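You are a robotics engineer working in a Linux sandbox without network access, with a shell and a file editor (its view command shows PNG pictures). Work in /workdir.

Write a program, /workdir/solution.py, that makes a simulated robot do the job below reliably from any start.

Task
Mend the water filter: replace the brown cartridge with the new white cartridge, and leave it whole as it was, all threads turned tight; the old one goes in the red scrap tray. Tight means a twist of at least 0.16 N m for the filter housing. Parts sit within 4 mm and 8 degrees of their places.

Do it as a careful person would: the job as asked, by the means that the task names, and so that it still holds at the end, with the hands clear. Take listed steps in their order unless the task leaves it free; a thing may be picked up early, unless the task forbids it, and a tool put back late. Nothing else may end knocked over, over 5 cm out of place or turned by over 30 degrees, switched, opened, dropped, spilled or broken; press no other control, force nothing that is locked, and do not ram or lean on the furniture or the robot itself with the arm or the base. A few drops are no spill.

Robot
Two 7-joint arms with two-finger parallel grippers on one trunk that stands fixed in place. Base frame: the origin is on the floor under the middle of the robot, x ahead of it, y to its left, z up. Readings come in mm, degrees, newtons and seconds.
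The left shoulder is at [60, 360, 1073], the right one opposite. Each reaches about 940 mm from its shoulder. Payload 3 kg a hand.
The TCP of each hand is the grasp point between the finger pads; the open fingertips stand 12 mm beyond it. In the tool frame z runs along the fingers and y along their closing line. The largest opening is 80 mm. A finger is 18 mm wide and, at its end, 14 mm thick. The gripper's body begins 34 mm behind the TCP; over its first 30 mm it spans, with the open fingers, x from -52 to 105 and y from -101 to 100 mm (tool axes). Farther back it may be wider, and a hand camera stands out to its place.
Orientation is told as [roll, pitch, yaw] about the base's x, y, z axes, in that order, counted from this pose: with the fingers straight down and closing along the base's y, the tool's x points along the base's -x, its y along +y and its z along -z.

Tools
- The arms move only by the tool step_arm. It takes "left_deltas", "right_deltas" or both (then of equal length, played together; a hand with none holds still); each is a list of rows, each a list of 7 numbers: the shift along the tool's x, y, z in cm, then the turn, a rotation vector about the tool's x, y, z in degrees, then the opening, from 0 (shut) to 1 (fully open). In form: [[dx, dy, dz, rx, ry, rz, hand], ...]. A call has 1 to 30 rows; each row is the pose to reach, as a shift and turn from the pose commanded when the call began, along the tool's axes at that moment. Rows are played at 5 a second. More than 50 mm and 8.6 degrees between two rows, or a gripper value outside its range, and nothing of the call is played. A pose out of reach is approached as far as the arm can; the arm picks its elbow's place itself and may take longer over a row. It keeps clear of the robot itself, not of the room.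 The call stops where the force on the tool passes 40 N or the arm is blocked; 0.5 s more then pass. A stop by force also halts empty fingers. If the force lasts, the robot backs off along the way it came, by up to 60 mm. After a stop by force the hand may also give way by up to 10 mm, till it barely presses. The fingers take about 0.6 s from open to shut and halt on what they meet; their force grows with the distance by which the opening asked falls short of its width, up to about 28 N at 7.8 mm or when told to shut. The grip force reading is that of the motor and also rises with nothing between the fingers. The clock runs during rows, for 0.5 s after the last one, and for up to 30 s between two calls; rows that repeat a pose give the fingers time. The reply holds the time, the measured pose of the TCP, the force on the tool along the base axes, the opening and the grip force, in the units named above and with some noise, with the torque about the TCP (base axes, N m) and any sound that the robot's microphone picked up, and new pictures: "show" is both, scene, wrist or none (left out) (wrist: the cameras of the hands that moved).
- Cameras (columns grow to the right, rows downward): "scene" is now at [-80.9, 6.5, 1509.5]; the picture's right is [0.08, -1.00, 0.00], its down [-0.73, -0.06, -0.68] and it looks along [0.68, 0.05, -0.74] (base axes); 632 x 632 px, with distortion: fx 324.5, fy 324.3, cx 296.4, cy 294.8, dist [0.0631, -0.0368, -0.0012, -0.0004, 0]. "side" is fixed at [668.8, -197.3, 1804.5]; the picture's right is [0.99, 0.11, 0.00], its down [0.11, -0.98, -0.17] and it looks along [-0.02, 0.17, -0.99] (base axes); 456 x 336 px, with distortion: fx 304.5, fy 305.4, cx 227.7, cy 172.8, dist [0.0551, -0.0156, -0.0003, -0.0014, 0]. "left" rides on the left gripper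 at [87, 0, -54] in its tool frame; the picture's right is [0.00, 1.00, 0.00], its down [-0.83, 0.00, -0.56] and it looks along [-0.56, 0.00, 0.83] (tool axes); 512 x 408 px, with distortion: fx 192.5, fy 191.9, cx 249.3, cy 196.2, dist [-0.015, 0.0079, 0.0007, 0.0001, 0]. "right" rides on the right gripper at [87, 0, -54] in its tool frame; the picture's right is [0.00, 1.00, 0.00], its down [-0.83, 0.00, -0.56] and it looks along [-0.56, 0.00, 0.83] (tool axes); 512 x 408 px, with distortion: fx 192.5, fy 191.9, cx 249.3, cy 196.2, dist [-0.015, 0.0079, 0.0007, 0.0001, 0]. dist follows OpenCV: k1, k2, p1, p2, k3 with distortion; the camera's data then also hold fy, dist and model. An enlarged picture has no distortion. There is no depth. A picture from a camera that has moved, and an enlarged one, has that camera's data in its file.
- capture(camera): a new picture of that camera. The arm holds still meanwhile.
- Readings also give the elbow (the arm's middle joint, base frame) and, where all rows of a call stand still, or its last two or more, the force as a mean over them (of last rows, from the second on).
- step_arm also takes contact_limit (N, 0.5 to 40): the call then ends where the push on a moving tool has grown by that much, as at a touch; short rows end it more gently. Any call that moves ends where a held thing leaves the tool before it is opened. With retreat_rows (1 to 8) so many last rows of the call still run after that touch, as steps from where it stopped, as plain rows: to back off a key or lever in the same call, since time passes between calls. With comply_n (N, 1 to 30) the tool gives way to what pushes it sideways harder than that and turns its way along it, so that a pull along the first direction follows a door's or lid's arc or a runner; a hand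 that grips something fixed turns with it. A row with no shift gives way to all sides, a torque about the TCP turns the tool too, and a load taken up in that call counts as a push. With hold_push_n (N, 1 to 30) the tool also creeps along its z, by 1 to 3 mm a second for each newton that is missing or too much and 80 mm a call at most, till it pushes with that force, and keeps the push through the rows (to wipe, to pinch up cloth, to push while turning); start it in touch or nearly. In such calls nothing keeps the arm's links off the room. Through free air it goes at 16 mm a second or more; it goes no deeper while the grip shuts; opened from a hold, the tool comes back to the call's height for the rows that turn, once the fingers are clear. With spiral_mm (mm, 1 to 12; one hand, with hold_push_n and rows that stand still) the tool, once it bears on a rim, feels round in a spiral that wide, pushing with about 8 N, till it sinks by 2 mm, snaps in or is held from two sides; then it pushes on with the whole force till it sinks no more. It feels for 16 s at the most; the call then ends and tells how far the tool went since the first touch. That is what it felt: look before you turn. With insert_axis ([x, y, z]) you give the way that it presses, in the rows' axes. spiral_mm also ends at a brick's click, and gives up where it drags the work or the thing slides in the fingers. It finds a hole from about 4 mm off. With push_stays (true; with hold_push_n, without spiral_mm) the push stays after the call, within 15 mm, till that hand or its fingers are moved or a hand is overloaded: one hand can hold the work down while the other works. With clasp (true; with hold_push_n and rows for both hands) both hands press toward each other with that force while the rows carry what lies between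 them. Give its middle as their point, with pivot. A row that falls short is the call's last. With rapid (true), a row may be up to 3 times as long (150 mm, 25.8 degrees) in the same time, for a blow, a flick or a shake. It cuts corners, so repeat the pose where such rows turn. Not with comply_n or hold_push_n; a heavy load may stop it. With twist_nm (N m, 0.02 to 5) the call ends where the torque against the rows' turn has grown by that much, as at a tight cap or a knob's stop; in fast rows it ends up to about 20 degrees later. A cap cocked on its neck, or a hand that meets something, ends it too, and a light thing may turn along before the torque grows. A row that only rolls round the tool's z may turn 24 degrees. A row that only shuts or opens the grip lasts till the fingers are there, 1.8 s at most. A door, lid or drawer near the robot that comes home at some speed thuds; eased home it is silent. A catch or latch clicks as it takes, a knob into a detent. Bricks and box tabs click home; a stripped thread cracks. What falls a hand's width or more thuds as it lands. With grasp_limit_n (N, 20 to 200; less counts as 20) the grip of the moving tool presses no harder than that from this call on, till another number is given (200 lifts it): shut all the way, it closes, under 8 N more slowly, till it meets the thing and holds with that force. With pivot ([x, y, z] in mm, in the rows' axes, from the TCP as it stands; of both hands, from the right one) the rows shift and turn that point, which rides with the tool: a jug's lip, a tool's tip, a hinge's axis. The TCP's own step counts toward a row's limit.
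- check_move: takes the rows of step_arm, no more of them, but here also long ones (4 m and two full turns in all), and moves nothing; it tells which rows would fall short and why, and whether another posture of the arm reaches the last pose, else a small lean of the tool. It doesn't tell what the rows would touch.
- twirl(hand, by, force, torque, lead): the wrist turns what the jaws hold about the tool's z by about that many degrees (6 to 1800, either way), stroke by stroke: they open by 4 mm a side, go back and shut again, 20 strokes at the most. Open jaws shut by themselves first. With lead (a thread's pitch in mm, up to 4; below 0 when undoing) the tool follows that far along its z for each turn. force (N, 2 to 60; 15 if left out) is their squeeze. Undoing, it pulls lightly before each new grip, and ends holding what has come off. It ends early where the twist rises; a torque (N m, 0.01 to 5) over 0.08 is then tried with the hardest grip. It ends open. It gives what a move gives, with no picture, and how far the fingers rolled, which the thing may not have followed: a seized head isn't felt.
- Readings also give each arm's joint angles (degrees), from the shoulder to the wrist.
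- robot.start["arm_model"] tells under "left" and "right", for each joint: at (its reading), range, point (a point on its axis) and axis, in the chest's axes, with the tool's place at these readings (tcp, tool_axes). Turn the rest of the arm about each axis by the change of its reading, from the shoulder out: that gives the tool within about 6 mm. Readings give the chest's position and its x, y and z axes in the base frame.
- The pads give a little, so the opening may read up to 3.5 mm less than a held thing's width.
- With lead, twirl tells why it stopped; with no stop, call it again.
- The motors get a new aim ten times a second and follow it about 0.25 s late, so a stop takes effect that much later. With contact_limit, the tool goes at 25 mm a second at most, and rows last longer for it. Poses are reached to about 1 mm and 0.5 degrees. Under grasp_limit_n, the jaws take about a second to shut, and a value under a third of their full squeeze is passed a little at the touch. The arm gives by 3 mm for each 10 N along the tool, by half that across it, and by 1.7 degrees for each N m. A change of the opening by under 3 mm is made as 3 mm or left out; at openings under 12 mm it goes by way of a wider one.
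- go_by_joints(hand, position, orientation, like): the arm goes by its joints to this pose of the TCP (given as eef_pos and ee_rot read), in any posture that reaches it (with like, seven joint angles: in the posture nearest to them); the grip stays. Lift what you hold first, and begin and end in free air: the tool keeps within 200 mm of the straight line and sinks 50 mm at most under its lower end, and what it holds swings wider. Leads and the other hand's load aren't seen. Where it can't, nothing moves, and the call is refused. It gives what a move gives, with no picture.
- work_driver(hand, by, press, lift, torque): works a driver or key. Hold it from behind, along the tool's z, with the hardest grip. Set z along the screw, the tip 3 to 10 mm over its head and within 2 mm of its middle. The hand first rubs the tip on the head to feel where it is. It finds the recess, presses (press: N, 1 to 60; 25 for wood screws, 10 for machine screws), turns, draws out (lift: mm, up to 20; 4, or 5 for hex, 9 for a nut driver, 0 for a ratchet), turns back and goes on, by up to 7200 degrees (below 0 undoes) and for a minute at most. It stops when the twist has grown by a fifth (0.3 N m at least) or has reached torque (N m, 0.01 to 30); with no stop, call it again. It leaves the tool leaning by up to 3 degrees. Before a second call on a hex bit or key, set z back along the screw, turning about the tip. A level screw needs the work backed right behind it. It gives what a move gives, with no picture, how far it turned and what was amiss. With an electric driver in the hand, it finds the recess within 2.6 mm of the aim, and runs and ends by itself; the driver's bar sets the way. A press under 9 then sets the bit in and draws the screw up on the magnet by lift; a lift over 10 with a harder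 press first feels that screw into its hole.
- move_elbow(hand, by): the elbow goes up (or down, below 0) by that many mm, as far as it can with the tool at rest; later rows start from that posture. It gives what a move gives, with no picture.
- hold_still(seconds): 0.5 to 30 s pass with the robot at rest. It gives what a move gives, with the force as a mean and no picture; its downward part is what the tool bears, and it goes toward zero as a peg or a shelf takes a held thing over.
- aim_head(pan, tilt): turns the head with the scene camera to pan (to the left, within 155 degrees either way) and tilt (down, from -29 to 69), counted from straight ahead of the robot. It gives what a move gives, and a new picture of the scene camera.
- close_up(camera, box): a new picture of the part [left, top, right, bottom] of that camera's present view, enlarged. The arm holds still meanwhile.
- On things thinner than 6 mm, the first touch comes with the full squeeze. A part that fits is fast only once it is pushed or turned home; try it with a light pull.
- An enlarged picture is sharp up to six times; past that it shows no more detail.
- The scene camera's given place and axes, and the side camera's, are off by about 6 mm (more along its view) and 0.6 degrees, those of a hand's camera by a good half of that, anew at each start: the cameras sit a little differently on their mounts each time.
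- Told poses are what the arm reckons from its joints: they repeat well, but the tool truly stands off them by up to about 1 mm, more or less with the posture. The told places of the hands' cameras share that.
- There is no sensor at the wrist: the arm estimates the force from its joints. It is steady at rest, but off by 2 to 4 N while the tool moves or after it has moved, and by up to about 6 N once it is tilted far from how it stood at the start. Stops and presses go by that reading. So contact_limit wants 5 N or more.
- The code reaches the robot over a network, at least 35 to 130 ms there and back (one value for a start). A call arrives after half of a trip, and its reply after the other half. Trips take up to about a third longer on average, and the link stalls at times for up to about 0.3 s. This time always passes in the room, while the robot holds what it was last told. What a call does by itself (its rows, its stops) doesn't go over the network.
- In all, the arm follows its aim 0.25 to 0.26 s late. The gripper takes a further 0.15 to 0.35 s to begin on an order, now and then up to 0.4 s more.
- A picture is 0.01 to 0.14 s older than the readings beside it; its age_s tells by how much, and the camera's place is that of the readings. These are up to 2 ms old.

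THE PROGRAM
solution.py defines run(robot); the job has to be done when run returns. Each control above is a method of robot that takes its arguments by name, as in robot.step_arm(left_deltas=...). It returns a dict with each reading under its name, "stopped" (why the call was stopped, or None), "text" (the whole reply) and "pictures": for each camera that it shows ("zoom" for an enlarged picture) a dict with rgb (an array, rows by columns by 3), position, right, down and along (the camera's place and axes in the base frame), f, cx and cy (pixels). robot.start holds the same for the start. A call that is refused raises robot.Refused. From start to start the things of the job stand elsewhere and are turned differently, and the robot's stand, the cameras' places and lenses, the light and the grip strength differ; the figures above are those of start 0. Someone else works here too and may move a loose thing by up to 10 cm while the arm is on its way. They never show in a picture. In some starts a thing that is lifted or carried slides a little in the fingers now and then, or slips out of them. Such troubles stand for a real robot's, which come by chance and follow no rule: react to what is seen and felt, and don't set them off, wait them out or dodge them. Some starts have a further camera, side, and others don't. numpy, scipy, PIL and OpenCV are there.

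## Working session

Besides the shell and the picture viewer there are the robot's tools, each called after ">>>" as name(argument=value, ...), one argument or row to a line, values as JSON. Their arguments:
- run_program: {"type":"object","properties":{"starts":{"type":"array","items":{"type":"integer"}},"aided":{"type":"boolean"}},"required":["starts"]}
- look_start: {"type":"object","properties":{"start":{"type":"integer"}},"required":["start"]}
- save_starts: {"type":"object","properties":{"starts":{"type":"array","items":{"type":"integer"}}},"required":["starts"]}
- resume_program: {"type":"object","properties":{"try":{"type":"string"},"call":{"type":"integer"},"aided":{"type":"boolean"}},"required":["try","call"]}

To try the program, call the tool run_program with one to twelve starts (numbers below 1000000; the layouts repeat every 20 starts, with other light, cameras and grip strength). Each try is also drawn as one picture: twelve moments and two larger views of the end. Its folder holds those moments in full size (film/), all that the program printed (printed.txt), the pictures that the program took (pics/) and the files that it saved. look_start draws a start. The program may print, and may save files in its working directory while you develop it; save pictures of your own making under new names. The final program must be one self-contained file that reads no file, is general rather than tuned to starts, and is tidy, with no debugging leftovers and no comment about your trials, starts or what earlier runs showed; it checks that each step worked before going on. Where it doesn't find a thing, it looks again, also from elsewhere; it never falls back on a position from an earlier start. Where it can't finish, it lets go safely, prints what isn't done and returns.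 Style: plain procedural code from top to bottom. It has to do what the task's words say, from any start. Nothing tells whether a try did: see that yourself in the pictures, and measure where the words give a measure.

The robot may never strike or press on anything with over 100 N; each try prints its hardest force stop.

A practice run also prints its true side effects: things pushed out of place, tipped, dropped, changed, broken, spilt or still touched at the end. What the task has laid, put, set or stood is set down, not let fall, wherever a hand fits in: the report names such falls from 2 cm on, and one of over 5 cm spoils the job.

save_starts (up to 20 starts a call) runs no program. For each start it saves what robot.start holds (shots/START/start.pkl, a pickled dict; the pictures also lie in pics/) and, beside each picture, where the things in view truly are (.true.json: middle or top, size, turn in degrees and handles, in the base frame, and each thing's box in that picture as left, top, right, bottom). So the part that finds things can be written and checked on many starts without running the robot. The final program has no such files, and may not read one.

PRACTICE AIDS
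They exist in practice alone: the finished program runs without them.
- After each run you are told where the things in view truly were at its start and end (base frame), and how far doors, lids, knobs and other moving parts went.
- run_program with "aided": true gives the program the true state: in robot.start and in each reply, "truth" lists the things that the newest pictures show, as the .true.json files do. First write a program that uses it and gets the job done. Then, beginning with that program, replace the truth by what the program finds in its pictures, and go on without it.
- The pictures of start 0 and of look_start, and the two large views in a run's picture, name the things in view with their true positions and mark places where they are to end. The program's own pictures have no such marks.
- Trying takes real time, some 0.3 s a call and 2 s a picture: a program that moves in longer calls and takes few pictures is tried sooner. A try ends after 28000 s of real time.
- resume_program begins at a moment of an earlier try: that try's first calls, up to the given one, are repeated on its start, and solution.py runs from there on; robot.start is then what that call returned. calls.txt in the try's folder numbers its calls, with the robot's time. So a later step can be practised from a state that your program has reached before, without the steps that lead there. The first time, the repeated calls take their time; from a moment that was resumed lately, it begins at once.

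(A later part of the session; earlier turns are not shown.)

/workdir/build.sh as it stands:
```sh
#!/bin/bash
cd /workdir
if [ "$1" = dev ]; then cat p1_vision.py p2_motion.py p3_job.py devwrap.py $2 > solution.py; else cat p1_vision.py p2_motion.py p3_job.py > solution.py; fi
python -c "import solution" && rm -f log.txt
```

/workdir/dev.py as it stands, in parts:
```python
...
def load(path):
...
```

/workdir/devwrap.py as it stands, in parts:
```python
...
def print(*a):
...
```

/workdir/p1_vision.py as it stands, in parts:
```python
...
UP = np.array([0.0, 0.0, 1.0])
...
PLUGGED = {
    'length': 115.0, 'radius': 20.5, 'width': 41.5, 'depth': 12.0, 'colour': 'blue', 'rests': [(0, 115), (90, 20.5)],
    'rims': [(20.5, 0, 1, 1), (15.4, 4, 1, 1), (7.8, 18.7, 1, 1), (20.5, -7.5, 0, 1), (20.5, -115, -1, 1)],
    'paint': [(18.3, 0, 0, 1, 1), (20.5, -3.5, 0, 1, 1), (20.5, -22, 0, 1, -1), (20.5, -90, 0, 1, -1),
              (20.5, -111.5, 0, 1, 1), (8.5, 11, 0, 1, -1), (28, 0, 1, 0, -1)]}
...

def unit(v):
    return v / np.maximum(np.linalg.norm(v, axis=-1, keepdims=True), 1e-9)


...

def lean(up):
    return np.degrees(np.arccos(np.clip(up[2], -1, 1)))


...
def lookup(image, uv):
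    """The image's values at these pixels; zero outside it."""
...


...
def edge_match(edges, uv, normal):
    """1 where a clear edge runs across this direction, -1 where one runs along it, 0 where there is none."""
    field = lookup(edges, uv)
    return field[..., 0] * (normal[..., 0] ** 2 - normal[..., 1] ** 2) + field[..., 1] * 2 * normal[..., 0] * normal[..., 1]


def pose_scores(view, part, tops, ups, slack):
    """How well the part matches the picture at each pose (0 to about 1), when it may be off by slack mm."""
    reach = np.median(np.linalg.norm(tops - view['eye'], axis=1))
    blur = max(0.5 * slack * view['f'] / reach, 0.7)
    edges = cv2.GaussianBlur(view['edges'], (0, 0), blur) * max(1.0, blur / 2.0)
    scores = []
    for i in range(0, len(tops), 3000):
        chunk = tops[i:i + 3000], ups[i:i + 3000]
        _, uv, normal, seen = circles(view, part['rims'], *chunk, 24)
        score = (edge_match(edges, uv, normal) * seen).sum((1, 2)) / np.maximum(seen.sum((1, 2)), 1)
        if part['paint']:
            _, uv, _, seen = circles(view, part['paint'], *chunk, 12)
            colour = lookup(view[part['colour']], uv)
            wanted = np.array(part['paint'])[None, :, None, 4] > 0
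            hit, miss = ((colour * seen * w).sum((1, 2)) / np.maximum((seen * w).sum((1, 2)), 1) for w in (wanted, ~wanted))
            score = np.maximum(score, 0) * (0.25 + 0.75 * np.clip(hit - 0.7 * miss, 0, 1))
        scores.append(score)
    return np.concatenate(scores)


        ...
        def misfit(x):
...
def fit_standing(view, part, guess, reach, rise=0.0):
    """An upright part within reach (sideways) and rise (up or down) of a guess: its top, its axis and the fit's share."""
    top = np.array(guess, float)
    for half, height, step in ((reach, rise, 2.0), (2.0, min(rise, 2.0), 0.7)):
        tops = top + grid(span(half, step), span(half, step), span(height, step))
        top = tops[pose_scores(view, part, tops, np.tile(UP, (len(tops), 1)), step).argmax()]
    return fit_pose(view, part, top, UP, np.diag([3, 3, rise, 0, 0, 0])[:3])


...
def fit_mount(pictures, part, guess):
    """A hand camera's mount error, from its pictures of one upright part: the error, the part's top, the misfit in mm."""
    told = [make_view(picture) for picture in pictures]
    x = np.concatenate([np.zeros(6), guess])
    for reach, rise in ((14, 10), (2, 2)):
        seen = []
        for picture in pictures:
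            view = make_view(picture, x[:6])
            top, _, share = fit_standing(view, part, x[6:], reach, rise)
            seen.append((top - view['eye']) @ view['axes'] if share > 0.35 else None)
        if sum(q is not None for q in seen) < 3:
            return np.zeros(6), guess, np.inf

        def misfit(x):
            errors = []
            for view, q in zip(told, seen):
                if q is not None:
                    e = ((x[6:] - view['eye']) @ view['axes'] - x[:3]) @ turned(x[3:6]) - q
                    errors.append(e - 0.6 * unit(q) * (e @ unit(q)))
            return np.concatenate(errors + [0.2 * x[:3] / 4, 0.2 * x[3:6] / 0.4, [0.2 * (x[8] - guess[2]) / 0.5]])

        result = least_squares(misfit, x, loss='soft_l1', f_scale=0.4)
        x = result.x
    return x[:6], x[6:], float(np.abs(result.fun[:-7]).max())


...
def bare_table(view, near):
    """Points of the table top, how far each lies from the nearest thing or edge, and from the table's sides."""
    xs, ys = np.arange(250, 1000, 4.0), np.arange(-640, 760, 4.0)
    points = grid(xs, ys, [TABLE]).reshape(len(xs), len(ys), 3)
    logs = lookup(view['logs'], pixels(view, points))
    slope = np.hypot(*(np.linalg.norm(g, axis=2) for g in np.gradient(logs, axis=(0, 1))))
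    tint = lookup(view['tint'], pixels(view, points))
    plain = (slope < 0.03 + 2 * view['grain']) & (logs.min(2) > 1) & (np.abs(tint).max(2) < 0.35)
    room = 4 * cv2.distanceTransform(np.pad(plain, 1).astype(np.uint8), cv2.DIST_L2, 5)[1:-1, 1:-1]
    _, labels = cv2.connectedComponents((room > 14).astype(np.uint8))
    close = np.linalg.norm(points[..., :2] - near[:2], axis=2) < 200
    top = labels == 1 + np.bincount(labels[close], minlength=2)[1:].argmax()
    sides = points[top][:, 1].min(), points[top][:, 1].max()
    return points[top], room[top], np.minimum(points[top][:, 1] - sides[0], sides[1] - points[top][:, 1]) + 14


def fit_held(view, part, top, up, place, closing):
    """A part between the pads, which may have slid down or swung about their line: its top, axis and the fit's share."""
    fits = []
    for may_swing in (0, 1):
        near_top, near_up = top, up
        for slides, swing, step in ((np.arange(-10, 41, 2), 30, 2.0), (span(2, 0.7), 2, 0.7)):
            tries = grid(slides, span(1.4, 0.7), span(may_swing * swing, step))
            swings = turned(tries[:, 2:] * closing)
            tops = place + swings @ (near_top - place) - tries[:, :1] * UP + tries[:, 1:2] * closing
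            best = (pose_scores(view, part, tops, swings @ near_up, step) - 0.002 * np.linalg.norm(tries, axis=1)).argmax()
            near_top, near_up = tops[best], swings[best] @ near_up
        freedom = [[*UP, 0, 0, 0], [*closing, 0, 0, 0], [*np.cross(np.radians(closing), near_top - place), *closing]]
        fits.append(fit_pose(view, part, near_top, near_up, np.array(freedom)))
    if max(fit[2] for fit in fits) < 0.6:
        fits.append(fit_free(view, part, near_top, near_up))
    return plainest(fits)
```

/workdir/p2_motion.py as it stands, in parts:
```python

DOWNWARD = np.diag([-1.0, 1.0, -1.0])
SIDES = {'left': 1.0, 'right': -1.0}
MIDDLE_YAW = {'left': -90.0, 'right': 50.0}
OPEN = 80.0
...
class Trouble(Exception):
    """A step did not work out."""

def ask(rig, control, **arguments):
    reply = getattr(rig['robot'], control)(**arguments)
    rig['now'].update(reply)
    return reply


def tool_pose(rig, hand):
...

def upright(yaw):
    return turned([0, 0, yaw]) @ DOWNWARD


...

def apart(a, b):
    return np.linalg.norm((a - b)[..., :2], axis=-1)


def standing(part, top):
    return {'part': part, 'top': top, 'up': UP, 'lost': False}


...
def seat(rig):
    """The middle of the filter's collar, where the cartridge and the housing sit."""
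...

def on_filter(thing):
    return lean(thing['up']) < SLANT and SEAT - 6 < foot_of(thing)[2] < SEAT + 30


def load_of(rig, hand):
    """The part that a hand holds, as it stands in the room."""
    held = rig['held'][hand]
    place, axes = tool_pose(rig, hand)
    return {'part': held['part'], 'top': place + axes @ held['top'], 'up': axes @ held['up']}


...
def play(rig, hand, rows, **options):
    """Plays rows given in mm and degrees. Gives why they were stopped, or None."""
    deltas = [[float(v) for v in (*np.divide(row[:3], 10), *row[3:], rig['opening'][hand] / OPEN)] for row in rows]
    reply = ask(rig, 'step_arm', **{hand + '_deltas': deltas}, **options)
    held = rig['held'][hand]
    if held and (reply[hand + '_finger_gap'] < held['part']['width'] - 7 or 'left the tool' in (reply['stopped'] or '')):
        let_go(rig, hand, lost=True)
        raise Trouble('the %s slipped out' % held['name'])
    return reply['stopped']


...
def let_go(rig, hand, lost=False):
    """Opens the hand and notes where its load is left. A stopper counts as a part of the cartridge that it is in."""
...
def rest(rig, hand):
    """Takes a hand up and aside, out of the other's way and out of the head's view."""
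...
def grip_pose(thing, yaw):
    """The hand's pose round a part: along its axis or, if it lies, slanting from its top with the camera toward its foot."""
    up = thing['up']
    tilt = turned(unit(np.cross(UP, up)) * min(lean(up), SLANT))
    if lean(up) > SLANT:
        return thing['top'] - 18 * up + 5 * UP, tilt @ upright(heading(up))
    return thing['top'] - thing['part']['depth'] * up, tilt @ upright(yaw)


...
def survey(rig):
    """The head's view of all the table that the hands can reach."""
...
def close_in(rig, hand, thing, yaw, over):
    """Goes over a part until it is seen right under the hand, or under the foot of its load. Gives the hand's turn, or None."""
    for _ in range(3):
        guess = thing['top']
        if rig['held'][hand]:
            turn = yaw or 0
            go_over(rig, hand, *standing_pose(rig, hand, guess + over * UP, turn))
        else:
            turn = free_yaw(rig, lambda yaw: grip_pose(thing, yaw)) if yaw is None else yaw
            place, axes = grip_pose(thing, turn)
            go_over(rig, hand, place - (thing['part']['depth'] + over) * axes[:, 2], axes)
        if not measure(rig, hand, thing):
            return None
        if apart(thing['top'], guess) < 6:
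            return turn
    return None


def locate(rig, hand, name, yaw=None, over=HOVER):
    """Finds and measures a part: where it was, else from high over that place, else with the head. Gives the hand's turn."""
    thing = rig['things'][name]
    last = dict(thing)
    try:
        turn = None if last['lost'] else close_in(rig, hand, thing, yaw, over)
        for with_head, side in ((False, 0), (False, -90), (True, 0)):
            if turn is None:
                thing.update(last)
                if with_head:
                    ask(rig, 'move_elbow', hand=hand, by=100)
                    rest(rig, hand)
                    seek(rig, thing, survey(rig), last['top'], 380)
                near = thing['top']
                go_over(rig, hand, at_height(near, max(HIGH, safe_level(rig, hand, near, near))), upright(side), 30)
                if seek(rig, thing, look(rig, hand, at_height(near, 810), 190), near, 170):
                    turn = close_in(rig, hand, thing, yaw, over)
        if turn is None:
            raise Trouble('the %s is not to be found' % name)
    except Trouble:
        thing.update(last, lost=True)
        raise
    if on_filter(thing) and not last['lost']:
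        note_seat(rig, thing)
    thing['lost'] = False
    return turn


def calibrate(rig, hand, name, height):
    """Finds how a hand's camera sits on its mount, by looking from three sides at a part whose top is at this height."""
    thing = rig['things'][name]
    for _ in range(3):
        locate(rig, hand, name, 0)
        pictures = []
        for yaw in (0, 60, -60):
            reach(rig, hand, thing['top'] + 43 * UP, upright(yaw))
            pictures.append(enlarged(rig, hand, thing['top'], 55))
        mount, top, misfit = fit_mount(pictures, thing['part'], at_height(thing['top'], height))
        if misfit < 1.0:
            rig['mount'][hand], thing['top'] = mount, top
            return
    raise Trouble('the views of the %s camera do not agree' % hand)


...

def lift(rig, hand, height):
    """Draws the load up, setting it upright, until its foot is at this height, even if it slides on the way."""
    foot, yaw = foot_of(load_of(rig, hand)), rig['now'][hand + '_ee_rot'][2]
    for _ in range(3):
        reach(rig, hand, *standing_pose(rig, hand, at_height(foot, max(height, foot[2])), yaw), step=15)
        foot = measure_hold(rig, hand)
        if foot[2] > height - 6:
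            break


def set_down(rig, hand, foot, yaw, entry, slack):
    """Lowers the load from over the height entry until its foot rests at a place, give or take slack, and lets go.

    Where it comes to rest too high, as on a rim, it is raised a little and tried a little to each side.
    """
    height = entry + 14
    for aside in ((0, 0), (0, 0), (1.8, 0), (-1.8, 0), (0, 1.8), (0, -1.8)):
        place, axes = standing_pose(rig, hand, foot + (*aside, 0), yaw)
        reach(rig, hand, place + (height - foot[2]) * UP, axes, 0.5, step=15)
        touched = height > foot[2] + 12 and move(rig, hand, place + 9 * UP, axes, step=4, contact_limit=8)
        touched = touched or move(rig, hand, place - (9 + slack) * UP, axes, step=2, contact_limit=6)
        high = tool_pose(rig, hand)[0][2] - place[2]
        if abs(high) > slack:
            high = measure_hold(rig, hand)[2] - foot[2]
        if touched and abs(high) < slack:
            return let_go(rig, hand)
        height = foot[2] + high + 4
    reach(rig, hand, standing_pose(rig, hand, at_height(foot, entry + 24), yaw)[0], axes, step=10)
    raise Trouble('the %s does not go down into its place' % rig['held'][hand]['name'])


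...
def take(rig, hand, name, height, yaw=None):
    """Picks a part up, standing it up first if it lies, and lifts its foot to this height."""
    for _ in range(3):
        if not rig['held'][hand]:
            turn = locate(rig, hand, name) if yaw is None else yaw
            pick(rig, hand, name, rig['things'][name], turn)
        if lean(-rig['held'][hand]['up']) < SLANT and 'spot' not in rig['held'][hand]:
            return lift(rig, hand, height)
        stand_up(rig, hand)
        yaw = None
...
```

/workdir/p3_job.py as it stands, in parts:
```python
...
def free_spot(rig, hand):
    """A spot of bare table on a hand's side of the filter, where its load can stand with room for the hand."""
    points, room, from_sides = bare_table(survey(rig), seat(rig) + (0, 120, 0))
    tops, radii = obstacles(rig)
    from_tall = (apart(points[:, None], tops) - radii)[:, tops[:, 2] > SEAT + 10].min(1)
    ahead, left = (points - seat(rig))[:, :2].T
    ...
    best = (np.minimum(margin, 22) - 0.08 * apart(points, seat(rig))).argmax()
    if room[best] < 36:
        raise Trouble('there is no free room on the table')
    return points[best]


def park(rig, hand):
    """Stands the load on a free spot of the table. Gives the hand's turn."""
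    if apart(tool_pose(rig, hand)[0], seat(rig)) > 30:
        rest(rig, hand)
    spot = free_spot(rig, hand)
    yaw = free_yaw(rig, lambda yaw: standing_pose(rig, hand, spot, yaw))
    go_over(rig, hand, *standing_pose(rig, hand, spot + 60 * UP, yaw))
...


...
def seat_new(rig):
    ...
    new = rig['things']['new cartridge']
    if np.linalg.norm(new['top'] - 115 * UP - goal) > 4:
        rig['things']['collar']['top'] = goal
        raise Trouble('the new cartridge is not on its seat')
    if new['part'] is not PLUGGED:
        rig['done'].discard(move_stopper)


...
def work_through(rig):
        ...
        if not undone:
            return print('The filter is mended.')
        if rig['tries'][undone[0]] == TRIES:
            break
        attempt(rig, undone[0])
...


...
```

```bash
cd /workdir && python - <<'EOF'
p1=open('p1_vision.py').read(); p2=open('p2_motion.py').read(); p3=open('p3_job.py').read()
def rep(s,a,b):
    assert s.count(a)==1,(s.count(a),a); return s.replace(a,b)
p1='''"""Mends the water filter.

The left hand unscrews the housing, stands it on the table and moves the stopper to the new cartridge. The right hand
stands the old cartridge in the red tray. The left hand seats the new one, puts the housing back and screws it tight.
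Lengths are in mm and angles in degrees. The dict rig holds the robot and all that is known of the scene.
"""
'''+p1
p1=rep(p1,'''

def unit(v):''','''

# ---- Seeing ----

def unit(v):''')
p1=rep(p1,'''    field = lookup(edges, uv)
    return field[..., 0] * (normal[..., 0] ** 2 - normal[..., 1] ** 2) + field[..., 1] * 2 * normal[..., 0] * normal[..., 1]
''','''    field, nx, ny = lookup(edges, uv), normal[..., 0], normal[..., 1]
    return field[..., 0] * (nx ** 2 - ny ** 2) + field[..., 1] * 2 * nx * ny
''')
p1=rep(p1,'''            hit, miss = ((colour * seen * w).sum((1, 2)) / np.maximum((seen * w).sum((1, 2)), 1) for w in (wanted, ~wanted))
''','''            hit, miss = ((colour * w).sum((1, 2)) / np.maximum(w.sum((1, 2)), 1)
                         for w in (seen & wanted, seen & ~wanted))
''')
p1=rep(p1,"An upright part within reach (sideways) and rise (up or down) of a guess: its top, its axis and the fit's share.","An upright part within reach (sideways) and rise (up or down) of a guess: top, axis and the fit's share.")
p1=rep(p1,"A hand camera's mount error, from its pictures of one upright part: the error, the part's top, the misfit in mm.","A hand camera's mount error, from its pictures of one upright part: the error, the part's top, the misfit.")
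p1=rep(p1,"A part between the pads, which may have slid down or swung about their line: its top, axis and the fit's share.","A part between the pads, which may have slid down or swung about their line: top, axis and the fit's share.")
p1=rep(p1,'''            best = (pose_scores(view, part, tops, swings @ near_up, step) - 0.002 * np.linalg.norm(tries, axis=1)).argmax()
''','''            scores = pose_scores(view, part, tops, swings @ near_up, step)
            best = (scores - 0.002 * np.linalg.norm(tries, axis=1)).argmax()
''')
p1=rep(p1,'''    sides = points[top][:, 1].min(), points[top][:, 1].max()
    return points[top], room[top], np.minimum(points[top][:, 1] - sides[0], sides[1] - points[top][:, 1]) + 14
''','''    y = points[top][:, 1]
    return points[top], room[top], np.minimum(y - y.min(initial=ys[-1]), y.max(initial=ys[0]) - y) + 14
''')
p1=rep(p1,'''def lean(up):
''','''def lean(up):
    """By how much an axis is off the vertical."""
''')
p2=rep(p2,'''

DOWNWARD =''','''

# ---- Moving, finding and handling ----

DOWNWARD =''')
p2=rep(p2,'''    held = rig['held'][hand]
    if held and (reply[hand + '_finger_gap'] < held['part']['width'] - 7 or 'left the tool' in (reply['stopped'] or '')):
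''','''    held, gap, stopped = rig['held'][hand], reply[hand + '_finger_gap'], reply['stopped']
    if held and (gap < held['part']['width'] - 7 or 'left the tool' in (stopped or '')):
''')
p2=rep(p2,"""held['name'])
    return reply['stopped']
""","""held['name'])
    return stopped
""")
p2=rep(p2,"The hand's pose round a part: along its axis or, if it lies, slanting from its top with the camera toward its foot.","The hand's pose round a part: along its axis or, if it lies, slanting, with the camera toward its foot.")
p2=rep(p2,"Goes over a part until it is seen right under the hand, or under the foot of its load. Gives the hand's turn, or None.","Goes over a part until it is seen right under the hand or its load. Gives the hand's turn, or None.")
p2=rep(p2,"Finds and measures a part: where it was, else from high over that place, else with the head. Gives the hand's turn.","Finds a part: where it was, else from high over that place, else with the head. Gives the hand's turn.")
p2=rep(p2,"Finds how a hand's camera sits on its mount, by looking from three sides at a part whose top is at this height.","Finds how a hand's camera sits on its mount, by three looks at a part whose top is at this height.")
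p2=rep(p2,'''def ask(rig, control, **arguments):
''','''def ask(rig, control, **arguments):
    """Calls a control of the robot and keeps its readings."""
''')
p2=rep(p2,'''def upright(yaw):
''','''def upright(yaw):
    """The tool's axes with the fingers straight down."""
''')
p2=rep(p2,'''def apart(a, b):
''','''def apart(a, b):
    """The distance as seen from above."""
''')
p2=rep(p2,'''def standing(part, top):
''','''def standing(part, top):
    """A thing in the room: its form, the middle of its top, its axis, and if it has to be looked for."""
''')
p2=rep(p2,'''def on_filter(thing):
''','''def on_filter(thing):
    """Tells if a part stands at the height of the filter's seat."""
''')
p3=rep(p3,'''

PITCH =''','''

# ---- The job ----

PITCH =''')
p3=rep(p3,'''    """A spot of bare table on a hand's side of the filter, where its load can stand with room for the hand."""
    points, room, from_sides = bare_table(survey(rig), seat(rig) + (0, 120, 0))
''','''    """A spot of bare table on a hand's side of the filter with room for its load and the hand, or None."""
    points, room, from_sides = bare_table(survey(rig), seat(rig) + (0, 120 * SIDES[hand], 0))
    if not len(points):
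        return None
''')
p3=rep(p3,'''    if room[best] < 36:
        raise Trouble('there is no free room on the table')
    return points[best]
''','''    return points[best] if room[best] >= 36 else None
''')
p3=rep(p3,'''    if apart(tool_pose(rig, hand)[0], seat(rig)) > 30:
        rest(rig, hand)
    spot = free_spot(rig, hand)
''','''    spot = free_spot(rig, hand) if apart(tool_pose(rig, hand)[0], seat(rig)) < 30 else None
    if spot is None:
        rest(rig, hand)
        spot = free_spot(rig, hand)
    if spot is None:
        raise Trouble('there is no free room on the table')
''')
p3=rep(p3,'''    if np.linalg.norm(new['top'] - 115 * UP - goal) > 4:
        rig['things']['collar']['top'] = goal
        raise Trouble('the new cartridge is not on its seat')
    if new['part'] is not PLUGGED:
        rig['done'].discard(move_stopper)
''','''    if np.linalg.norm(new['top'] - 115 * UP - goal) > 4:
        rig['things']['collar']['top'] = goal
        raise Trouble('the new cartridge is not on its seat')
    if new['part'] is not PLUGGED:
        raise Trouble('the stopper is no longer in the new cartridge')
''')
p3=rep(p3,'''            return print('The filter is mended.')
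''','''            print('The filter is mended.')
            return
''')
p2=rep(p2,'''        if touched and abs(high) < slack:
            return let_go(rig, hand)
''','''        if touched and abs(high) < slack:
            let_go(rig, hand)
            return
''')
p2=rep(p2,'''            return lift(rig, hand, height)
''','''            lift(rig, hand, height)
            return
''')
open('p1_vision.py','w').write(p1); open('p2_motion.py','w').write(p2); open('p3_job.py','w').write(p3)
EOF
./build.sh; awk 'length>120' solution.py | wc -l; sed -n '/^# ---- The job/,$p' solution.py
```

```text
0
# ---- The job ----

PITCH = 3.0
THREAD = 3 * 360.0
STROKE = 168.0
STROKE_YAWS = (-120.0, 48.0)
GIVE = 1.7
OVER_FILTER = 115 + 19 + 22
TRIES = 5


def find_things(rig):
    """Finds the filter and the new cartridge with the head, and sets the left hand's camera right on the filter."""
    for pan, tilt in ((0, 45), (12, 52), (-12, 40)):
        note_lens(rig, 'scene', ask(rig, 'aim_head', pan=pan, tilt=tilt)['pictures']['scene'])
        view = survey(rig)
        housing, housing_score = search_standing(view, HOUSING, np.array([620, 60, SEAT + 141]), (300, 560))
        white, white_score = search_standing(view, CARTRIDGE, np.array([620, 60, TRAY_FLOOR + 115]), (300, 560))
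        if housing_score > 0.24 and white_score > 0.35:
            break
        for hand, side in SIDES.items():
            reach(rig, hand, np.array([450, 300 * side, 1200]), upright(0), 30)
    else:
        raise Trouble('the filter and the new cartridge are not both to be seen')
    housing = fit_standing(view, HOUSING, housing, 4)[0]
    things = rig['things'] = {'housing': standing(HOUSING, housing), 'new cartridge': standing(CARTRIDGE, white)}
    note_seat(rig, things['housing'])
    rig['tap'] = find_base(view, seat(rig))[1]
    rest(rig, 'right')
    calibrate(rig, 'left', 'housing', SEAT + 141)
    note_seat(rig, things['housing'])
    rig['shut height'] = things['housing']['top'][2]
    error = things['housing']['top'] - housing
    if np.linalg.norm(error) < 35:
        rig['mount']['scene'][:3] += error @ view['axes']
        things['new cartridge']['top'] += at_height(error, 0)


def turn_housing(rig, by, step, **options):
    """Turns the held housing, inward for by > 0, along its thread. Gives how far the hand went."""
    before = tool_pose(rig, 'left')[1]
    angles = np.linspace(0, by, int(np.ceil(abs(by) / step)) + 1)[1:]
    still = [0] * 3 if 'hold_push_n' in options else []
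    play(rig, 'left', [(0, 0, PITCH * a / 360, 0, 0, a) for a in [*still, *angles]], **options)
    return Rotation.from_matrix(before.T @ tool_pose(rig, 'left')[1]).as_rotvec(degrees=True)[2]


def grip_housing_again(rig, out, yaw):
    """Opens, rolls back to yaw and grips the housing, which is undone by the angle out."""
    let_go(rig, 'left')
    back = rig['now']['left_ee_rot'][2] - yaw
    if abs(back) > 1:
        play(rig, 'left', [(0, 0, 0, 0, 0, a) for a in np.linspace(0, back, int(np.ceil(abs(back) / 23.9)) + 1)[1:]])
    housing = standing(HOUSING, at_height(seat(rig), rig['shut height'] + PITCH * np.clip(out, 0, THREAD) / 360))
    reach(rig, 'left', *grip_pose(housing, yaw), 0.6)
    grip(rig, 'left', 'housing', housing)


def undone_by(rig):
    """By about how many degrees the housing is undone, going by its height."""
    return (rig['things']['housing']['top'][2] - rig['shut height']) * 360 / PITCH


def break_loose(rig):
    """Undoes the tight part of the thread slowly, pressing down so that the base stays put. Gives the angle undone."""
    rig['tap'] = find_base(look(rig, 'scene', seat(rig), 180), seat(rig))[1]
    for push in (15, 28):
        went = turn_housing(rig, -48, 2, hold_push_n=push)
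        tap = find_base(look(rig, 'scene', seat(rig), 180), seat(rig))[1]
        base_turn = (heading(tap) - heading(rig['tap'])) % 360
        if not 10 < base_turn < 55:
            return -went
        turn_housing(rig, base_turn, 3)
        grip_housing_again(rig, 0, STROKE_YAWS[0])
    raise Trouble('the base turns with the housing')


def unscrew(rig, yaw):
    """Turns the housing on the filter until a light pull lifts it."""
    out = undone_by(rig)
    pick(rig, 'left', 'housing', rig['things']['housing'], yaw)
    if out < 180:
        out = break_loose(rig)
    for stroke in range(12):
        if out > THREAD + 30 or stroke == 0 and out > THREAD - 180:
            place, axes = tool_pose(rig, 'left')
            if not move(rig, 'left', place - 12 * axes[:, 2], axes, step=1.2, contact_limit=7):
                return
        grip_housing_again(rig, out, STROKE_YAWS[0])
        out -= turn_housing(rig, -STROKE, 24)
    raise Trouble('the housing does not come off')


def take_housing(rig):
    """Takes the housing up from wherever it is; from the filter it is unscrewed and drawn off over the cartridge."""
    things, yaw = rig['things'], None
    if not rig['held']['left']:
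        yaw = locate(rig, 'left', 'housing', STROKE_YAWS[0] if on_filter(things['housing']) else None)
        if on_filter(things['housing']):
            things.setdefault('old cartridge', standing(PLUGGED, seat(rig) + 115 * UP))
            unscrew(rig, yaw)
    housing = load_of(rig, 'left') if rig['held']['left'] else things['housing']
    take(rig, 'left', 'housing', SEAT + OVER_FILTER if apart(housing['top'], seat(rig)) < 50 else TABLE + 60, yaw)


def free_spot(rig, hand):
    """A spot of bare table on a hand's side of the filter with room for its load and the hand, or None."""
    points, room, from_sides = bare_table(survey(rig), seat(rig) + (0, 120 * SIDES[hand], 0))
    if not len(points):
        return None
    tops, radii = obstacles(rig)
    from_tall = (apart(points[:, None], tops) - radii)[:, tops[:, 2] > SEAT + 10].min(1)
    ahead, left = (points - seat(rig))[:, :2].T
    margin = np.min([room - 44, from_sides - 125, from_tall - 108, SIDES[hand] * left - 40 - np.clip(ahead, 0, 90),
                     spare_reach(hand, points + 310 * UP) - 10], axis=0)
    best = (np.minimum(margin, 22) - 0.08 * apart(points, seat(rig))).argmax()
    return points[best] if room[best] >= 36 else None


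def park(rig, hand):
    """Stands the load on a free spot of the table. Gives the hand's turn."""
    spot = free_spot(rig, hand) if apart(tool_pose(rig, hand)[0], seat(rig)) < 30 else None
    if spot is None:
        rest(rig, hand)
        spot = free_spot(rig, hand)
    if spot is None:
        raise Trouble('there is no free room on the table')
    yaw = free_yaw(rig, lambda yaw: standing_pose(rig, hand, spot, yaw))
    go_over(rig, hand, *standing_pose(rig, hand, spot + 60 * UP, yaw))
    measure_hold(rig, hand)
    set_down(rig, hand, spot, yaw, TABLE + 10, 3)
    return yaw


def open_filter(rig):
    """Takes the housing off and stands it on the table."""
    take_housing(rig)
    white = rig['things']['new cartridge']
    top, score = search_standing(survey(rig), CARTRIDGE, white['top'], (130, 130))
    if score > 0.35:
        white['top'] = top
    locate(rig, 'left', 'housing', park(rig, 'left'))
    if lean(rig['things']['housing']['up']) > 5:
        raise Trouble('the housing does not stand upright')


def move_stopper(rig):
    """Moves the stopper from the old cartridge into the new one."""
    old, new = rig['things']['old cartridge'], rig['things']['new cartridge']
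    if not rig['held']['left']:
        yaw = locate(rig, 'left', 'old cartridge')
        if old['part'] is PLUGGED:
            pick(rig, 'left', 'stopper', dict(old, part=STOPPER, top=old['top'] + 18.6 * old['up']), yaw)
            old['part'] = CARTRIDGE
            lift(rig, 'left', old['top'][2] + 24)
    if rig['held']['left']:
        yaw = locate(rig, 'left', 'new cartridge', free_yaw(rig, lambda yaw: grip_pose(new, yaw)), 28)
        measure_hold(rig, 'left')
        set_down(rig, 'left', new['top'] - 12 * UP, yaw, new['top'][2], 2.5)
        new['part'] = PLUGGED
    locate(rig, 'left', 'new cartridge')
    if new['part'] is not PLUGGED:
        raise Trouble('the stopper is not in the new cartridge')


def over_red_tray(rig, hand):
    """Brings the load over the red tray, wherever that stands now. Gives the middle of the tray's floor."""
    middle = find_red_tray(look_wide(rig, hand))
    for _ in range(4):
        if middle is None:
            rest(rig, hand)
            middle = find_red_tray(survey(rig))
        if middle is not None:
            go_over(rig, hand, *standing_pose(rig, hand, middle + 60 * UP, 0))
            guess, middle = middle, find_red_tray(look_wide(rig, hand))
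            if middle is not None and apart(middle, guess) < 12:
                return middle
    raise Trouble('the red tray is not to be seen')


def scrap_old(rig):
    """Stands the old cartridge in the red tray."""
    rest(rig, 'left')
    if not rig['mount']['right'].any():
        calibrate(rig, 'right', 'old cartridge', SEAT + 115)
    take(rig, 'right', 'old cartridge', SEAT + 120)
    middle = over_red_tray(rig, 'right')
    measure_hold(rig, 'right')
    set_down(rig, 'right', middle, 0, TRAY_FLOOR + 30, 3)
    locate(rig, 'right', 'old cartridge', 0)
    if apart(foot_of(rig['things']['old cartridge']), middle) > 30:
        raise Trouble('the old cartridge is not in the red tray')
    rest(rig, 'right')


def seat_new(rig):
    """Sets the new cartridge, with the stopper, on the spigot."""
    take(rig, 'left', 'new cartridge', SEAT + 52)
    for over in (115, 52):
        locate(rig, 'left', 'collar', 0, over)
    measure_hold(rig, 'left')
    goal = seat(rig)
    set_down(rig, 'left', goal, 0, SEAT + 27, 3)
    locate(rig, 'left', 'new cartridge', 0)
    new = rig['things']['new cartridge']
    if np.linalg.norm(new['top'] - 115 * UP - goal) > 4:
        rig['things']['collar']['top'] = goal
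        raise Trouble('the new cartridge is not on its seat')
    if new['part'] is not PLUGGED:
        raise Trouble('the stopper is no longer in the new cartridge')


def put_housing_on(rig):
    """Sets the housing over the new cartridge, down on its thread."""
    take_housing(rig)
    locate(rig, 'left', 'collar', 0, OVER_FILTER)
    rig['things']['new cartridge']['top'] = seat(rig) + 115 * UP
    measure_hold(rig, 'left')
    set_down(rig, 'left', seat(rig) + 9 * UP, 0, SEAT + 134, 2.5)


def tighten(rig, out):
    """Turns the held housing in, fast at first and then a little at a time. Gives the twist at which it is tight.

    A light press keeps the base from turning along. The twist is gauged both by the torque reading and by how
    far the wrist gives, less what these show while the thread runs free. It is tight at the hard stop, or where
    the twist stays well over what is asked.
    """
    gauge = []
    for _ in range(10):
        play(rig, 'left', [(0, 0, 3, 0, 0, 0)])
        left, lag = STROKE, 0.0
        if out > 75:
            went = turn_housing(rig, min(STROKE, out - 72), 24, twist_nm=0.45)
            left, out = left - went, out - went
        for _ in range(int(left / 3)):
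            went = turn_housing(rig, 3, 3)
            lag, out = lag + 3 - went, out - went
            gauge.append((lag / GIVE + rig['now']['left_torque'][2]) / 2)
            twists = np.array(gauge) - np.clip(np.median(gauge[:8]), -0.1, 0.15)
            if twists[-2:].min() > 0.38 or twists[-7:-3].sum() > 4 * 0.26 or twists[-12:].sum() > 12 * 0.2:
                return twists[-2:].mean()
        grip_housing_again(rig, out, STROKE_YAWS[1])
    raise Trouble('the housing does not get tight')


def screw_on(rig):
    """Screws the housing tight and checks that it is all the way down."""
    yaw = locate(rig, 'left', 'housing', STROKE_YAWS[1])
    housing, out = rig['things']['housing'], undone_by(rig)
    if not on_filter(housing) or lean(housing['up']) > 3 or out > THREAD + 360:
        rig['done'].discard(put_housing_on)
        raise Trouble('the housing does not sit on its thread')
    pick(rig, 'left', 'housing', housing, yaw)
    twist = tighten(rig, THREAD if out > THREAD - 150 else out - 100)
    let_go(rig, 'left')
    locate(rig, 'left', 'housing', rig['now']['left_ee_rot'][2])
    if undone_by(rig) > 180:
        rig['done'].discard(put_housing_on)
        raise Trouble('the housing binds before it is down')
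    print('The housing is tight, at a twist of about %.2f N m.' % twist)


def clear_hands(rig):
    """Puts down what a hand may still hold, and takes both hands away."""
    for hand in SIDES:
        if rig['held'][hand]:
            park(rig, hand)
        rest(rig, hand)


STEPS = {find_things: 'find the filter and the new cartridge', open_filter: 'take the housing off',
         move_stopper: 'move the stopper to the new cartridge', scrap_old: 'put the old cartridge in the red tray',
         seat_new: 'set the new cartridge on the filter', put_housing_on: 'put the housing back',
         screw_on: 'screw the housing tight', clear_hands: 'take the hands clear'}


def attempt(rig, step):
    """Tries a step. After trouble, a housing that sits on the filter is let go, so that it is never pulled at."""
    rig['tries'][step] += 1
    try:
        step(rig)
        rig['done'].add(step)
    except (Trouble, rig['robot'].Refused) as trouble:
        print('Could not %s: %s.' % (STEPS[step], trouble))
        held = rig['held']['left']
        if held and held['part'] is HOUSING:
            housing = load_of(rig, 'left')
            if on_filter(housing) and apart(foot_of(housing), seat(rig)) < 12:
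                let_go(rig, 'left')


def work_through(rig):
    """Tries the first step that is not done, again and again, and says how the job ended."""
    for _ in range(len(STEPS) * TRIES):
        undone = [step for step in STEPS if step not in rig['done']]
        if not undone:
            print('The filter is mended.')
            return
        if rig['tries'][undone[0]] == TRIES:
            break
        attempt(rig, undone[0])
    if rig['things']:
        attempt(rig, clear_hands)
    print('Not done: %s.' % '; '.join(what for step, what in STEPS.items() if step not in rig['done']))


def run(robot):
    rig = {'robot': robot, 'now': dict(robot.start), 'lens': {}, 'things': {},
           'done': set(), 'tries': dict.fromkeys(STEPS, 0),
           'mount': {camera: np.zeros(6) for camera in ('scene', 'left', 'right')},
           'opening': dict.fromkeys(SIDES, OPEN), 'held': dict.fromkeys(SIDES)}
    for hand in SIDES:
        note_lens(rig, hand, robot.start['pictures'][hand])
    work_through(rig)
```

```bash
cd /workdir && ls && wc -l p1_vision.py p2_motion.py p3_job.py solution.py && cat p3_job.py
```

```text
build.sh
dev.py
devwrap.py
dims.py
dims2.py
e1.py
e2.py
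e3.py
e4.py
e5.py
e6.py
e7.py
e8.py
fault0.py
fault1.py
fault2.py
lg.sh
lib0.py
mk.sh
mont.py
p1_vision.py
p2_motion.py
p2_old.py
p3_job.py
p3_old.py
pics
rect.py
runs
shots
solution.py
start0
stats.py
survey.py
t1.py
t10.py
t11.py
t12.py
t13.py
t14.py
t15.py
t16.py
t17.py
t18.py
t2.py
t3.py
t4.py
t5.py
t6.py
t7.py
t8.py
t9.py
x_el.py
x_strip.py
   347 p1_vision.py
   434 p2_motion.py
   317 p3_job.py
  1098 solution.py
  2196 total


# ---- The job ----

PITCH = 3.0
THREAD = 3 * 360.0
STROKE = 168.0
STROKE_YAWS = (-120.0, 48.0)
GIVE = 1.7
OVER_FILTER = 115 + 19 + 22
TRIES = 5


def find_things(rig):
    """Finds the filter and the new cartridge with the head, and sets the left hand's camera right on the filter."""
    for pan, tilt in ((0, 45), (12, 52), (-12, 40)):
        note_lens(rig, 'scene', ask(rig, 'aim_head', pan=pan, tilt=tilt)['pictures']['scene'])
        view = survey(rig)
        housing, housing_score = search_standing(view, HOUSING, np.array([620, 60, SEAT + 141]), (300, 560))
        white, white_score = search_standing(view, CARTRIDGE, np.array([620, 60, TRAY_FLOOR + 115]), (300, 560))
        if housing_score > 0.24 and white_score > 0.35:
            break
        for hand, side in SIDES.items():
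            reach(rig, hand, np.array([450, 300 * side, 1200]), upright(0), 30)
    else:
        raise Trouble('the filter and the new cartridge are not both to be seen')
    housing = fit_standing(view, HOUSING, housing, 4)[0]
    things = rig['things'] = {'housing': standing(HOUSING, housing), 'new cartridge': standing(CARTRIDGE, white)}
    note_seat(rig, things['housing'])
    rig['tap'] = find_base(view, seat(rig))[1]
    rest(rig, 'right')
    calibrate(rig, 'left', 'housing', SEAT + 141)
    note_seat(rig, things['housing'])
    rig['shut height'] = things['housing']['top'][2]
    error = things['housing']['top'] - housing
    if np.linalg.norm(error) < 35:
        rig['mount']['scene'][:3] += error @ view['axes']
        things['new cartridge']['top'] += at_height(error, 0)


def turn_housing(rig, by, step, **options):
    """Turns the held housing, inward for by > 0, along its thread. Gives how far the hand went."""
    before = tool_pose(rig, 'left')[1]
    angles = np.linspace(0, by, int(np.ceil(abs(by) / step)) + 1)[1:]
    still = [0] * 3 if 'hold_push_n' in options else []
    play(rig, 'left', [(0, 0, PITCH * a / 360, 0, 0, a) for a in [*still, *angles]], **options)
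    return Rotation.from_matrix(before.T @ tool_pose(rig, 'left')[1]).as_rotvec(degrees=True)[2]


def grip_housing_again(rig, out, yaw):
    """Opens, rolls back to yaw and grips the housing, which is undone by the angle out."""
    let_go(rig, 'left')
    back = rig['now']['left_ee_rot'][2] - yaw
    if abs(back) > 1:
        play(rig, 'left', [(0, 0, 0, 0, 0, a) for a in np.linspace(0, back, int(np.ceil(abs(back) / 23.9)) + 1)[1:]])
    housing = standing(HOUSING, at_height(seat(rig), rig['shut height'] + PITCH * np.clip(out, 0, THREAD) / 360))
    reach(rig, 'left', *grip_pose(housing, yaw), 0.6)
    grip(rig, 'left', 'housing', housing)


def undone_by(rig):
    """By about how many degrees the housing is undone, going by its height."""
    return (rig['things']['housing']['top'][2] - rig['shut height']) * 360 / PITCH


def break_loose(rig):
    """Undoes the tight part of the thread slowly, pressing down so that the base stays put. Gives the angle undone."""
    rig['tap'] = find_base(look(rig, 'scene', seat(rig), 180), seat(rig))[1]
    for push in (15, 28):
        went = turn_housing(rig, -48, 2, hold_push_n=push)
        tap = find_base(look(rig, 'scene', seat(rig), 180), seat(rig))[1]
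        base_turn = (heading(tap) - heading(rig['tap'])) % 360
        if not 10 < base_turn < 55:
            return -went
        turn_housing(rig, base_turn, 3)
        grip_housing_again(rig, 0, STROKE_YAWS[0])
    raise Trouble('the base turns with the housing')


def unscrew(rig, yaw):
    """Turns the housing on the filter until a light pull lifts it."""
    out = undone_by(rig)
    pick(rig, 'left', 'housing', rig['things']['housing'], yaw)
    if out < 180:
        out = break_loose(rig)
    for stroke in range(12):
        if out > THREAD + 30 or stroke == 0 and out > THREAD - 180:
            place, axes = tool_pose(rig, 'left')
            if not move(rig, 'left', place - 12 * axes[:, 2], axes, step=1.2, contact_limit=7):
                return
        grip_housing_again(rig, out, STROKE_YAWS[0])
        out -= turn_housing(rig, -STROKE, 24)
    raise Trouble('the housing does not come off')


def take_housing(rig):
    """Takes the housing up from wherever it is; from the filter it is unscrewed and drawn off over the cartridge."""
    things, yaw = rig['things'], None
    if not rig['held']['left']:
        yaw = locate(rig, 'left', 'housing', STROKE_YAWS[0] if on_filter(things['housing']) else None)
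        if on_filter(things['housing']):
            things.setdefault('old cartridge', standing(PLUGGED, seat(rig) + 115 * UP))
            unscrew(rig, yaw)
    housing = load_of(rig, 'left') if rig['held']['left'] else things['housing']
    take(rig, 'left', 'housing', SEAT + OVER_FILTER if apart(housing['top'], seat(rig)) < 50 else TABLE + 60, yaw)


def free_spot(rig, hand):
    """A spot of bare table on a hand's side of the filter with room for its load and the hand, or None."""
    points, room, from_sides = bare_table(survey(rig), seat(rig) + (0, 120 * SIDES[hand], 0))
    if not len(points):
        return None
    tops, radii = obstacles(rig)
    from_tall = (apart(points[:, None], tops) - radii)[:, tops[:, 2] > SEAT + 10].min(1)
    ahead, left = (points - seat(rig))[:, :2].T
    margin = np.min([room - 44, from_sides - 125, from_tall - 108, SIDES[hand] * left - 40 - np.clip(ahead, 0, 90),
                     spare_reach(hand, points + 310 * UP) - 10], axis=0)
    best = (np.minimum(margin, 22) - 0.08 * apart(points, seat(rig))).argmax()
    return points[best] if room[best] >= 36 else None


def park(rig, hand):
    """Stands the load on a free spot of the table. Gives the hand's turn."""
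    spot = free_spot(rig, hand) if apart(tool_pose(rig, hand)[0], seat(rig)) < 30 else None
    if spot is None:
        rest(rig, hand)
        spot = free_spot(rig, hand)
    if spot is None:
        raise Trouble('there is no free room on the table')
    yaw = free_yaw(rig, lambda yaw: standing_pose(rig, hand, spot, yaw))
    go_over(rig, hand, *standing_pose(rig, hand, spot + 60 * UP, yaw))
    measure_hold(rig, hand)
    set_down(rig, hand, spot, yaw, TABLE + 10, 3)
    return yaw


def open_filter(rig):
    """Takes the housing off and stands it on the table."""
    take_housing(rig)
    white = rig['things']['new cartridge']
    top, score = search_standing(survey(rig), CARTRIDGE, white['top'], (130, 130))
    if score > 0.35:
        white['top'] = top
    locate(rig, 'left', 'housing', park(rig, 'left'))
    if lean(rig['things']['housing']['up']) > 5:
        raise Trouble('the housing does not stand upright')


def move_stopper(rig):
    """Moves the stopper from the old cartridge into the new one."""
    old, new = rig['things']['old cartridge'], rig['things']['new cartridge']
    if not rig['held']['left']:
        yaw = locate(rig, 'left', 'old cartridge')
        if old['part'] is PLUGGED:
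            pick(rig, 'left', 'stopper', dict(old, part=STOPPER, top=old['top'] + 18.6 * old['up']), yaw)
            old['part'] = CARTRIDGE
            lift(rig, 'left', old['top'][2] + 24)
    if rig['held']['left']:
        yaw = locate(rig, 'left', 'new cartridge', free_yaw(rig, lambda yaw: grip_pose(new, yaw)), 28)
        measure_hold(rig, 'left')
        set_down(rig, 'left', new['top'] - 12 * UP, yaw, new['top'][2], 2.5)
        new['part'] = PLUGGED
    locate(rig, 'left', 'new cartridge')
    if new['part'] is not PLUGGED:
        raise Trouble('the stopper is not in the new cartridge')


def over_red_tray(rig, hand):
    """Brings the load over the red tray, wherever that stands now. Gives the middle of the tray's floor."""
    middle = find_red_tray(look_wide(rig, hand))
    for _ in range(4):
        if middle is None:
            rest(rig, hand)
            middle = find_red_tray(survey(rig))
        if middle is not None:
            go_over(rig, hand, *standing_pose(rig, hand, middle + 60 * UP, 0))
            guess, middle = middle, find_red_tray(look_wide(rig, hand))
            if middle is not None and apart(middle, guess) < 12:
                return middle
    raise Trouble('the red tray is not to be seen')


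def scrap_old(rig):
    """Stands the old cartridge in the red tray."""
    rest(rig, 'left')
    if not rig['mount']['right'].any():
        calibrate(rig, 'right', 'old cartridge', SEAT + 115)
    take(rig, 'right', 'old cartridge', SEAT + 120)
    middle = over_red_tray(rig, 'right')
    measure_hold(rig, 'right')
    set_down(rig, 'right', middle, 0, TRAY_FLOOR + 30, 3)
    locate(rig, 'right', 'old cartridge', 0)
    if apart(foot_of(rig['things']['old cartridge']), middle) > 30:
        raise Trouble('the old cartridge is not in the red tray')
    rest(rig, 'right')


def seat_new(rig):
    """Sets the new cartridge, with the stopper, on the spigot."""
    take(rig, 'left', 'new cartridge', SEAT + 52)
    for over in (115, 52):
        locate(rig, 'left', 'collar', 0, over)
    measure_hold(rig, 'left')
    goal = seat(rig)
    set_down(rig, 'left', goal, 0, SEAT + 27, 3)
    locate(rig, 'left', 'new cartridge', 0)
    new = rig['things']['new cartridge']
    if np.linalg.norm(new['top'] - 115 * UP - goal) > 4:
        rig['things']['collar']['top'] = goal
        raise Trouble('the new cartridge is not on its seat')
    if new['part'] is not PLUGGED:
        raise Trouble('the stopper is no longer in the new cartridge')


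def put_housing_on(rig):
    """Sets the housing over the new cartridge, down on its thread."""
    take_housing(rig)
    locate(rig, 'left', 'collar', 0, OVER_FILTER)
    rig['things']['new cartridge']['top'] = seat(rig) + 115 * UP
    measure_hold(rig, 'left')
    set_down(rig, 'left', seat(rig) + 9 * UP, 0, SEAT + 134, 2.5)


def tighten(rig, out):
    """Turns the held housing in, fast at first and then a little at a time. Gives the twist at which it is tight.

    A light press keeps the base from turning along. The twist is gauged both by the torque reading and by how
    far the wrist gives, less what these show while the thread runs free. It is tight at the hard stop, or where
    the twist stays well over what is asked.
    """
    gauge = []
    for _ in range(10):
        play(rig, 'left', [(0, 0, 3, 0, 0, 0)])
        left, lag = STROKE, 0.0
        if out > 75:
            went = turn_housing(rig, min(STROKE, out - 72), 24, twist_nm=0.45)
            left, out = left - went, out - went
        for _ in range(int(left / 3)):
            went = turn_housing(rig, 3, 3)
            lag, out = lag + 3 - went, out - went
            gauge.append((lag / GIVE + rig['now']['left_torque'][2]) / 2)
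            twists = np.array(gauge) - np.clip(np.median(gauge[:8]), -0.1, 0.15)
            if twists[-2:].min() > 0.38 or twists[-7:-3].sum() > 4 * 0.26 or twists[-12:].sum() > 12 * 0.2:
                return twists[-2:].mean()
        grip_housing_again(rig, out, STROKE_YAWS[1])
    raise Trouble('the housing does not get tight')


def screw_on(rig):
    """Screws the housing tight and checks that it is all the way down."""
    yaw = locate(rig, 'left', 'housing', STROKE_YAWS[1])
    housing, out = rig['things']['housing'], undone_by(rig)
    if not on_filter(housing) or lean(housing['up']) > 3 or out > THREAD + 360:
        rig['done'].discard(put_housing_on)
        raise Trouble('the housing does not sit on its thread')
    pick(rig, 'left', 'housing', housing, yaw)
    twist = tighten(rig, THREAD if out > THREAD - 150 else out - 100)
    let_go(rig, 'left')
    locate(rig, 'left', 'housing', rig['now']['left_ee_rot'][2])
    if undone_by(rig) > 180:
        rig['done'].discard(put_housing_on)
        raise Trouble('the housing binds before it is down')
    print('The housing is tight, at a twist of about %.2f N m.' % twist)


def clear_hands(rig):
    """Puts down what a hand may still hold, and takes both hands away."""
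    for hand in SIDES:
        if rig['held'][hand]:
            park(rig, hand)
        rest(rig, hand)


STEPS = {find_things: 'find the filter and the new cartridge', open_filter: 'take the housing off',
         move_stopper: 'move the stopper to the new cartridge', scrap_old: 'put the old cartridge in the red tray',
         seat_new: 'set the new cartridge on the filter', put_housing_on: 'put the housing back',
         screw_on: 'screw the housing tight', clear_hands: 'take the hands clear'}


def attempt(rig, step):
    """Tries a step. After trouble, a housing that sits on the filter is let go, so that it is never pulled at."""
    rig['tries'][step] += 1
    try:
        step(rig)
        rig['done'].add(step)
    except (Trouble, rig['robot'].Refused) as trouble:
        print('Could not %s: %s.' % (STEPS[step], trouble))
        held = rig['held']['left']
        if held and held['part'] is HOUSING:
            housing = load_of(rig, 'left')
            if on_filter(housing) and apart(foot_of(housing), seat(rig)) < 12:
                let_go(rig, 'left')


def work_through(rig):
    """Tries the first step that is not done, again and again, and says how the job ended."""
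    for _ in range(len(STEPS) * TRIES):
        undone = [step for step in STEPS if step not in rig['done']]
        if not undone:
            print('The filter is mended.')
            return
        if rig['tries'][undone[0]] == TRIES:
            break
        attempt(rig, undone[0])
    if rig['things']:
        attempt(rig, clear_hands)
    print('Not done: %s.' % '; '.join(what for step, what in STEPS.items() if step not in rig['done']))


def run(robot):
    rig = {'robot': robot, 'now': dict(robot.start), 'lens': {}, 'things': {},
           'done': set(), 'tries': dict.fromkeys(STEPS, 0),
           'mount': {camera: np.zeros(6) for camera in ('scene', 'left', 'right')},
           'opening': dict.fromkeys(SIDES, OPEN), 'held': dict.fromkeys(SIDES)}
    for hand in SIDES:
        note_lens(rig, hand, robot.start['pictures'][hand])
    work_through(rig)
```

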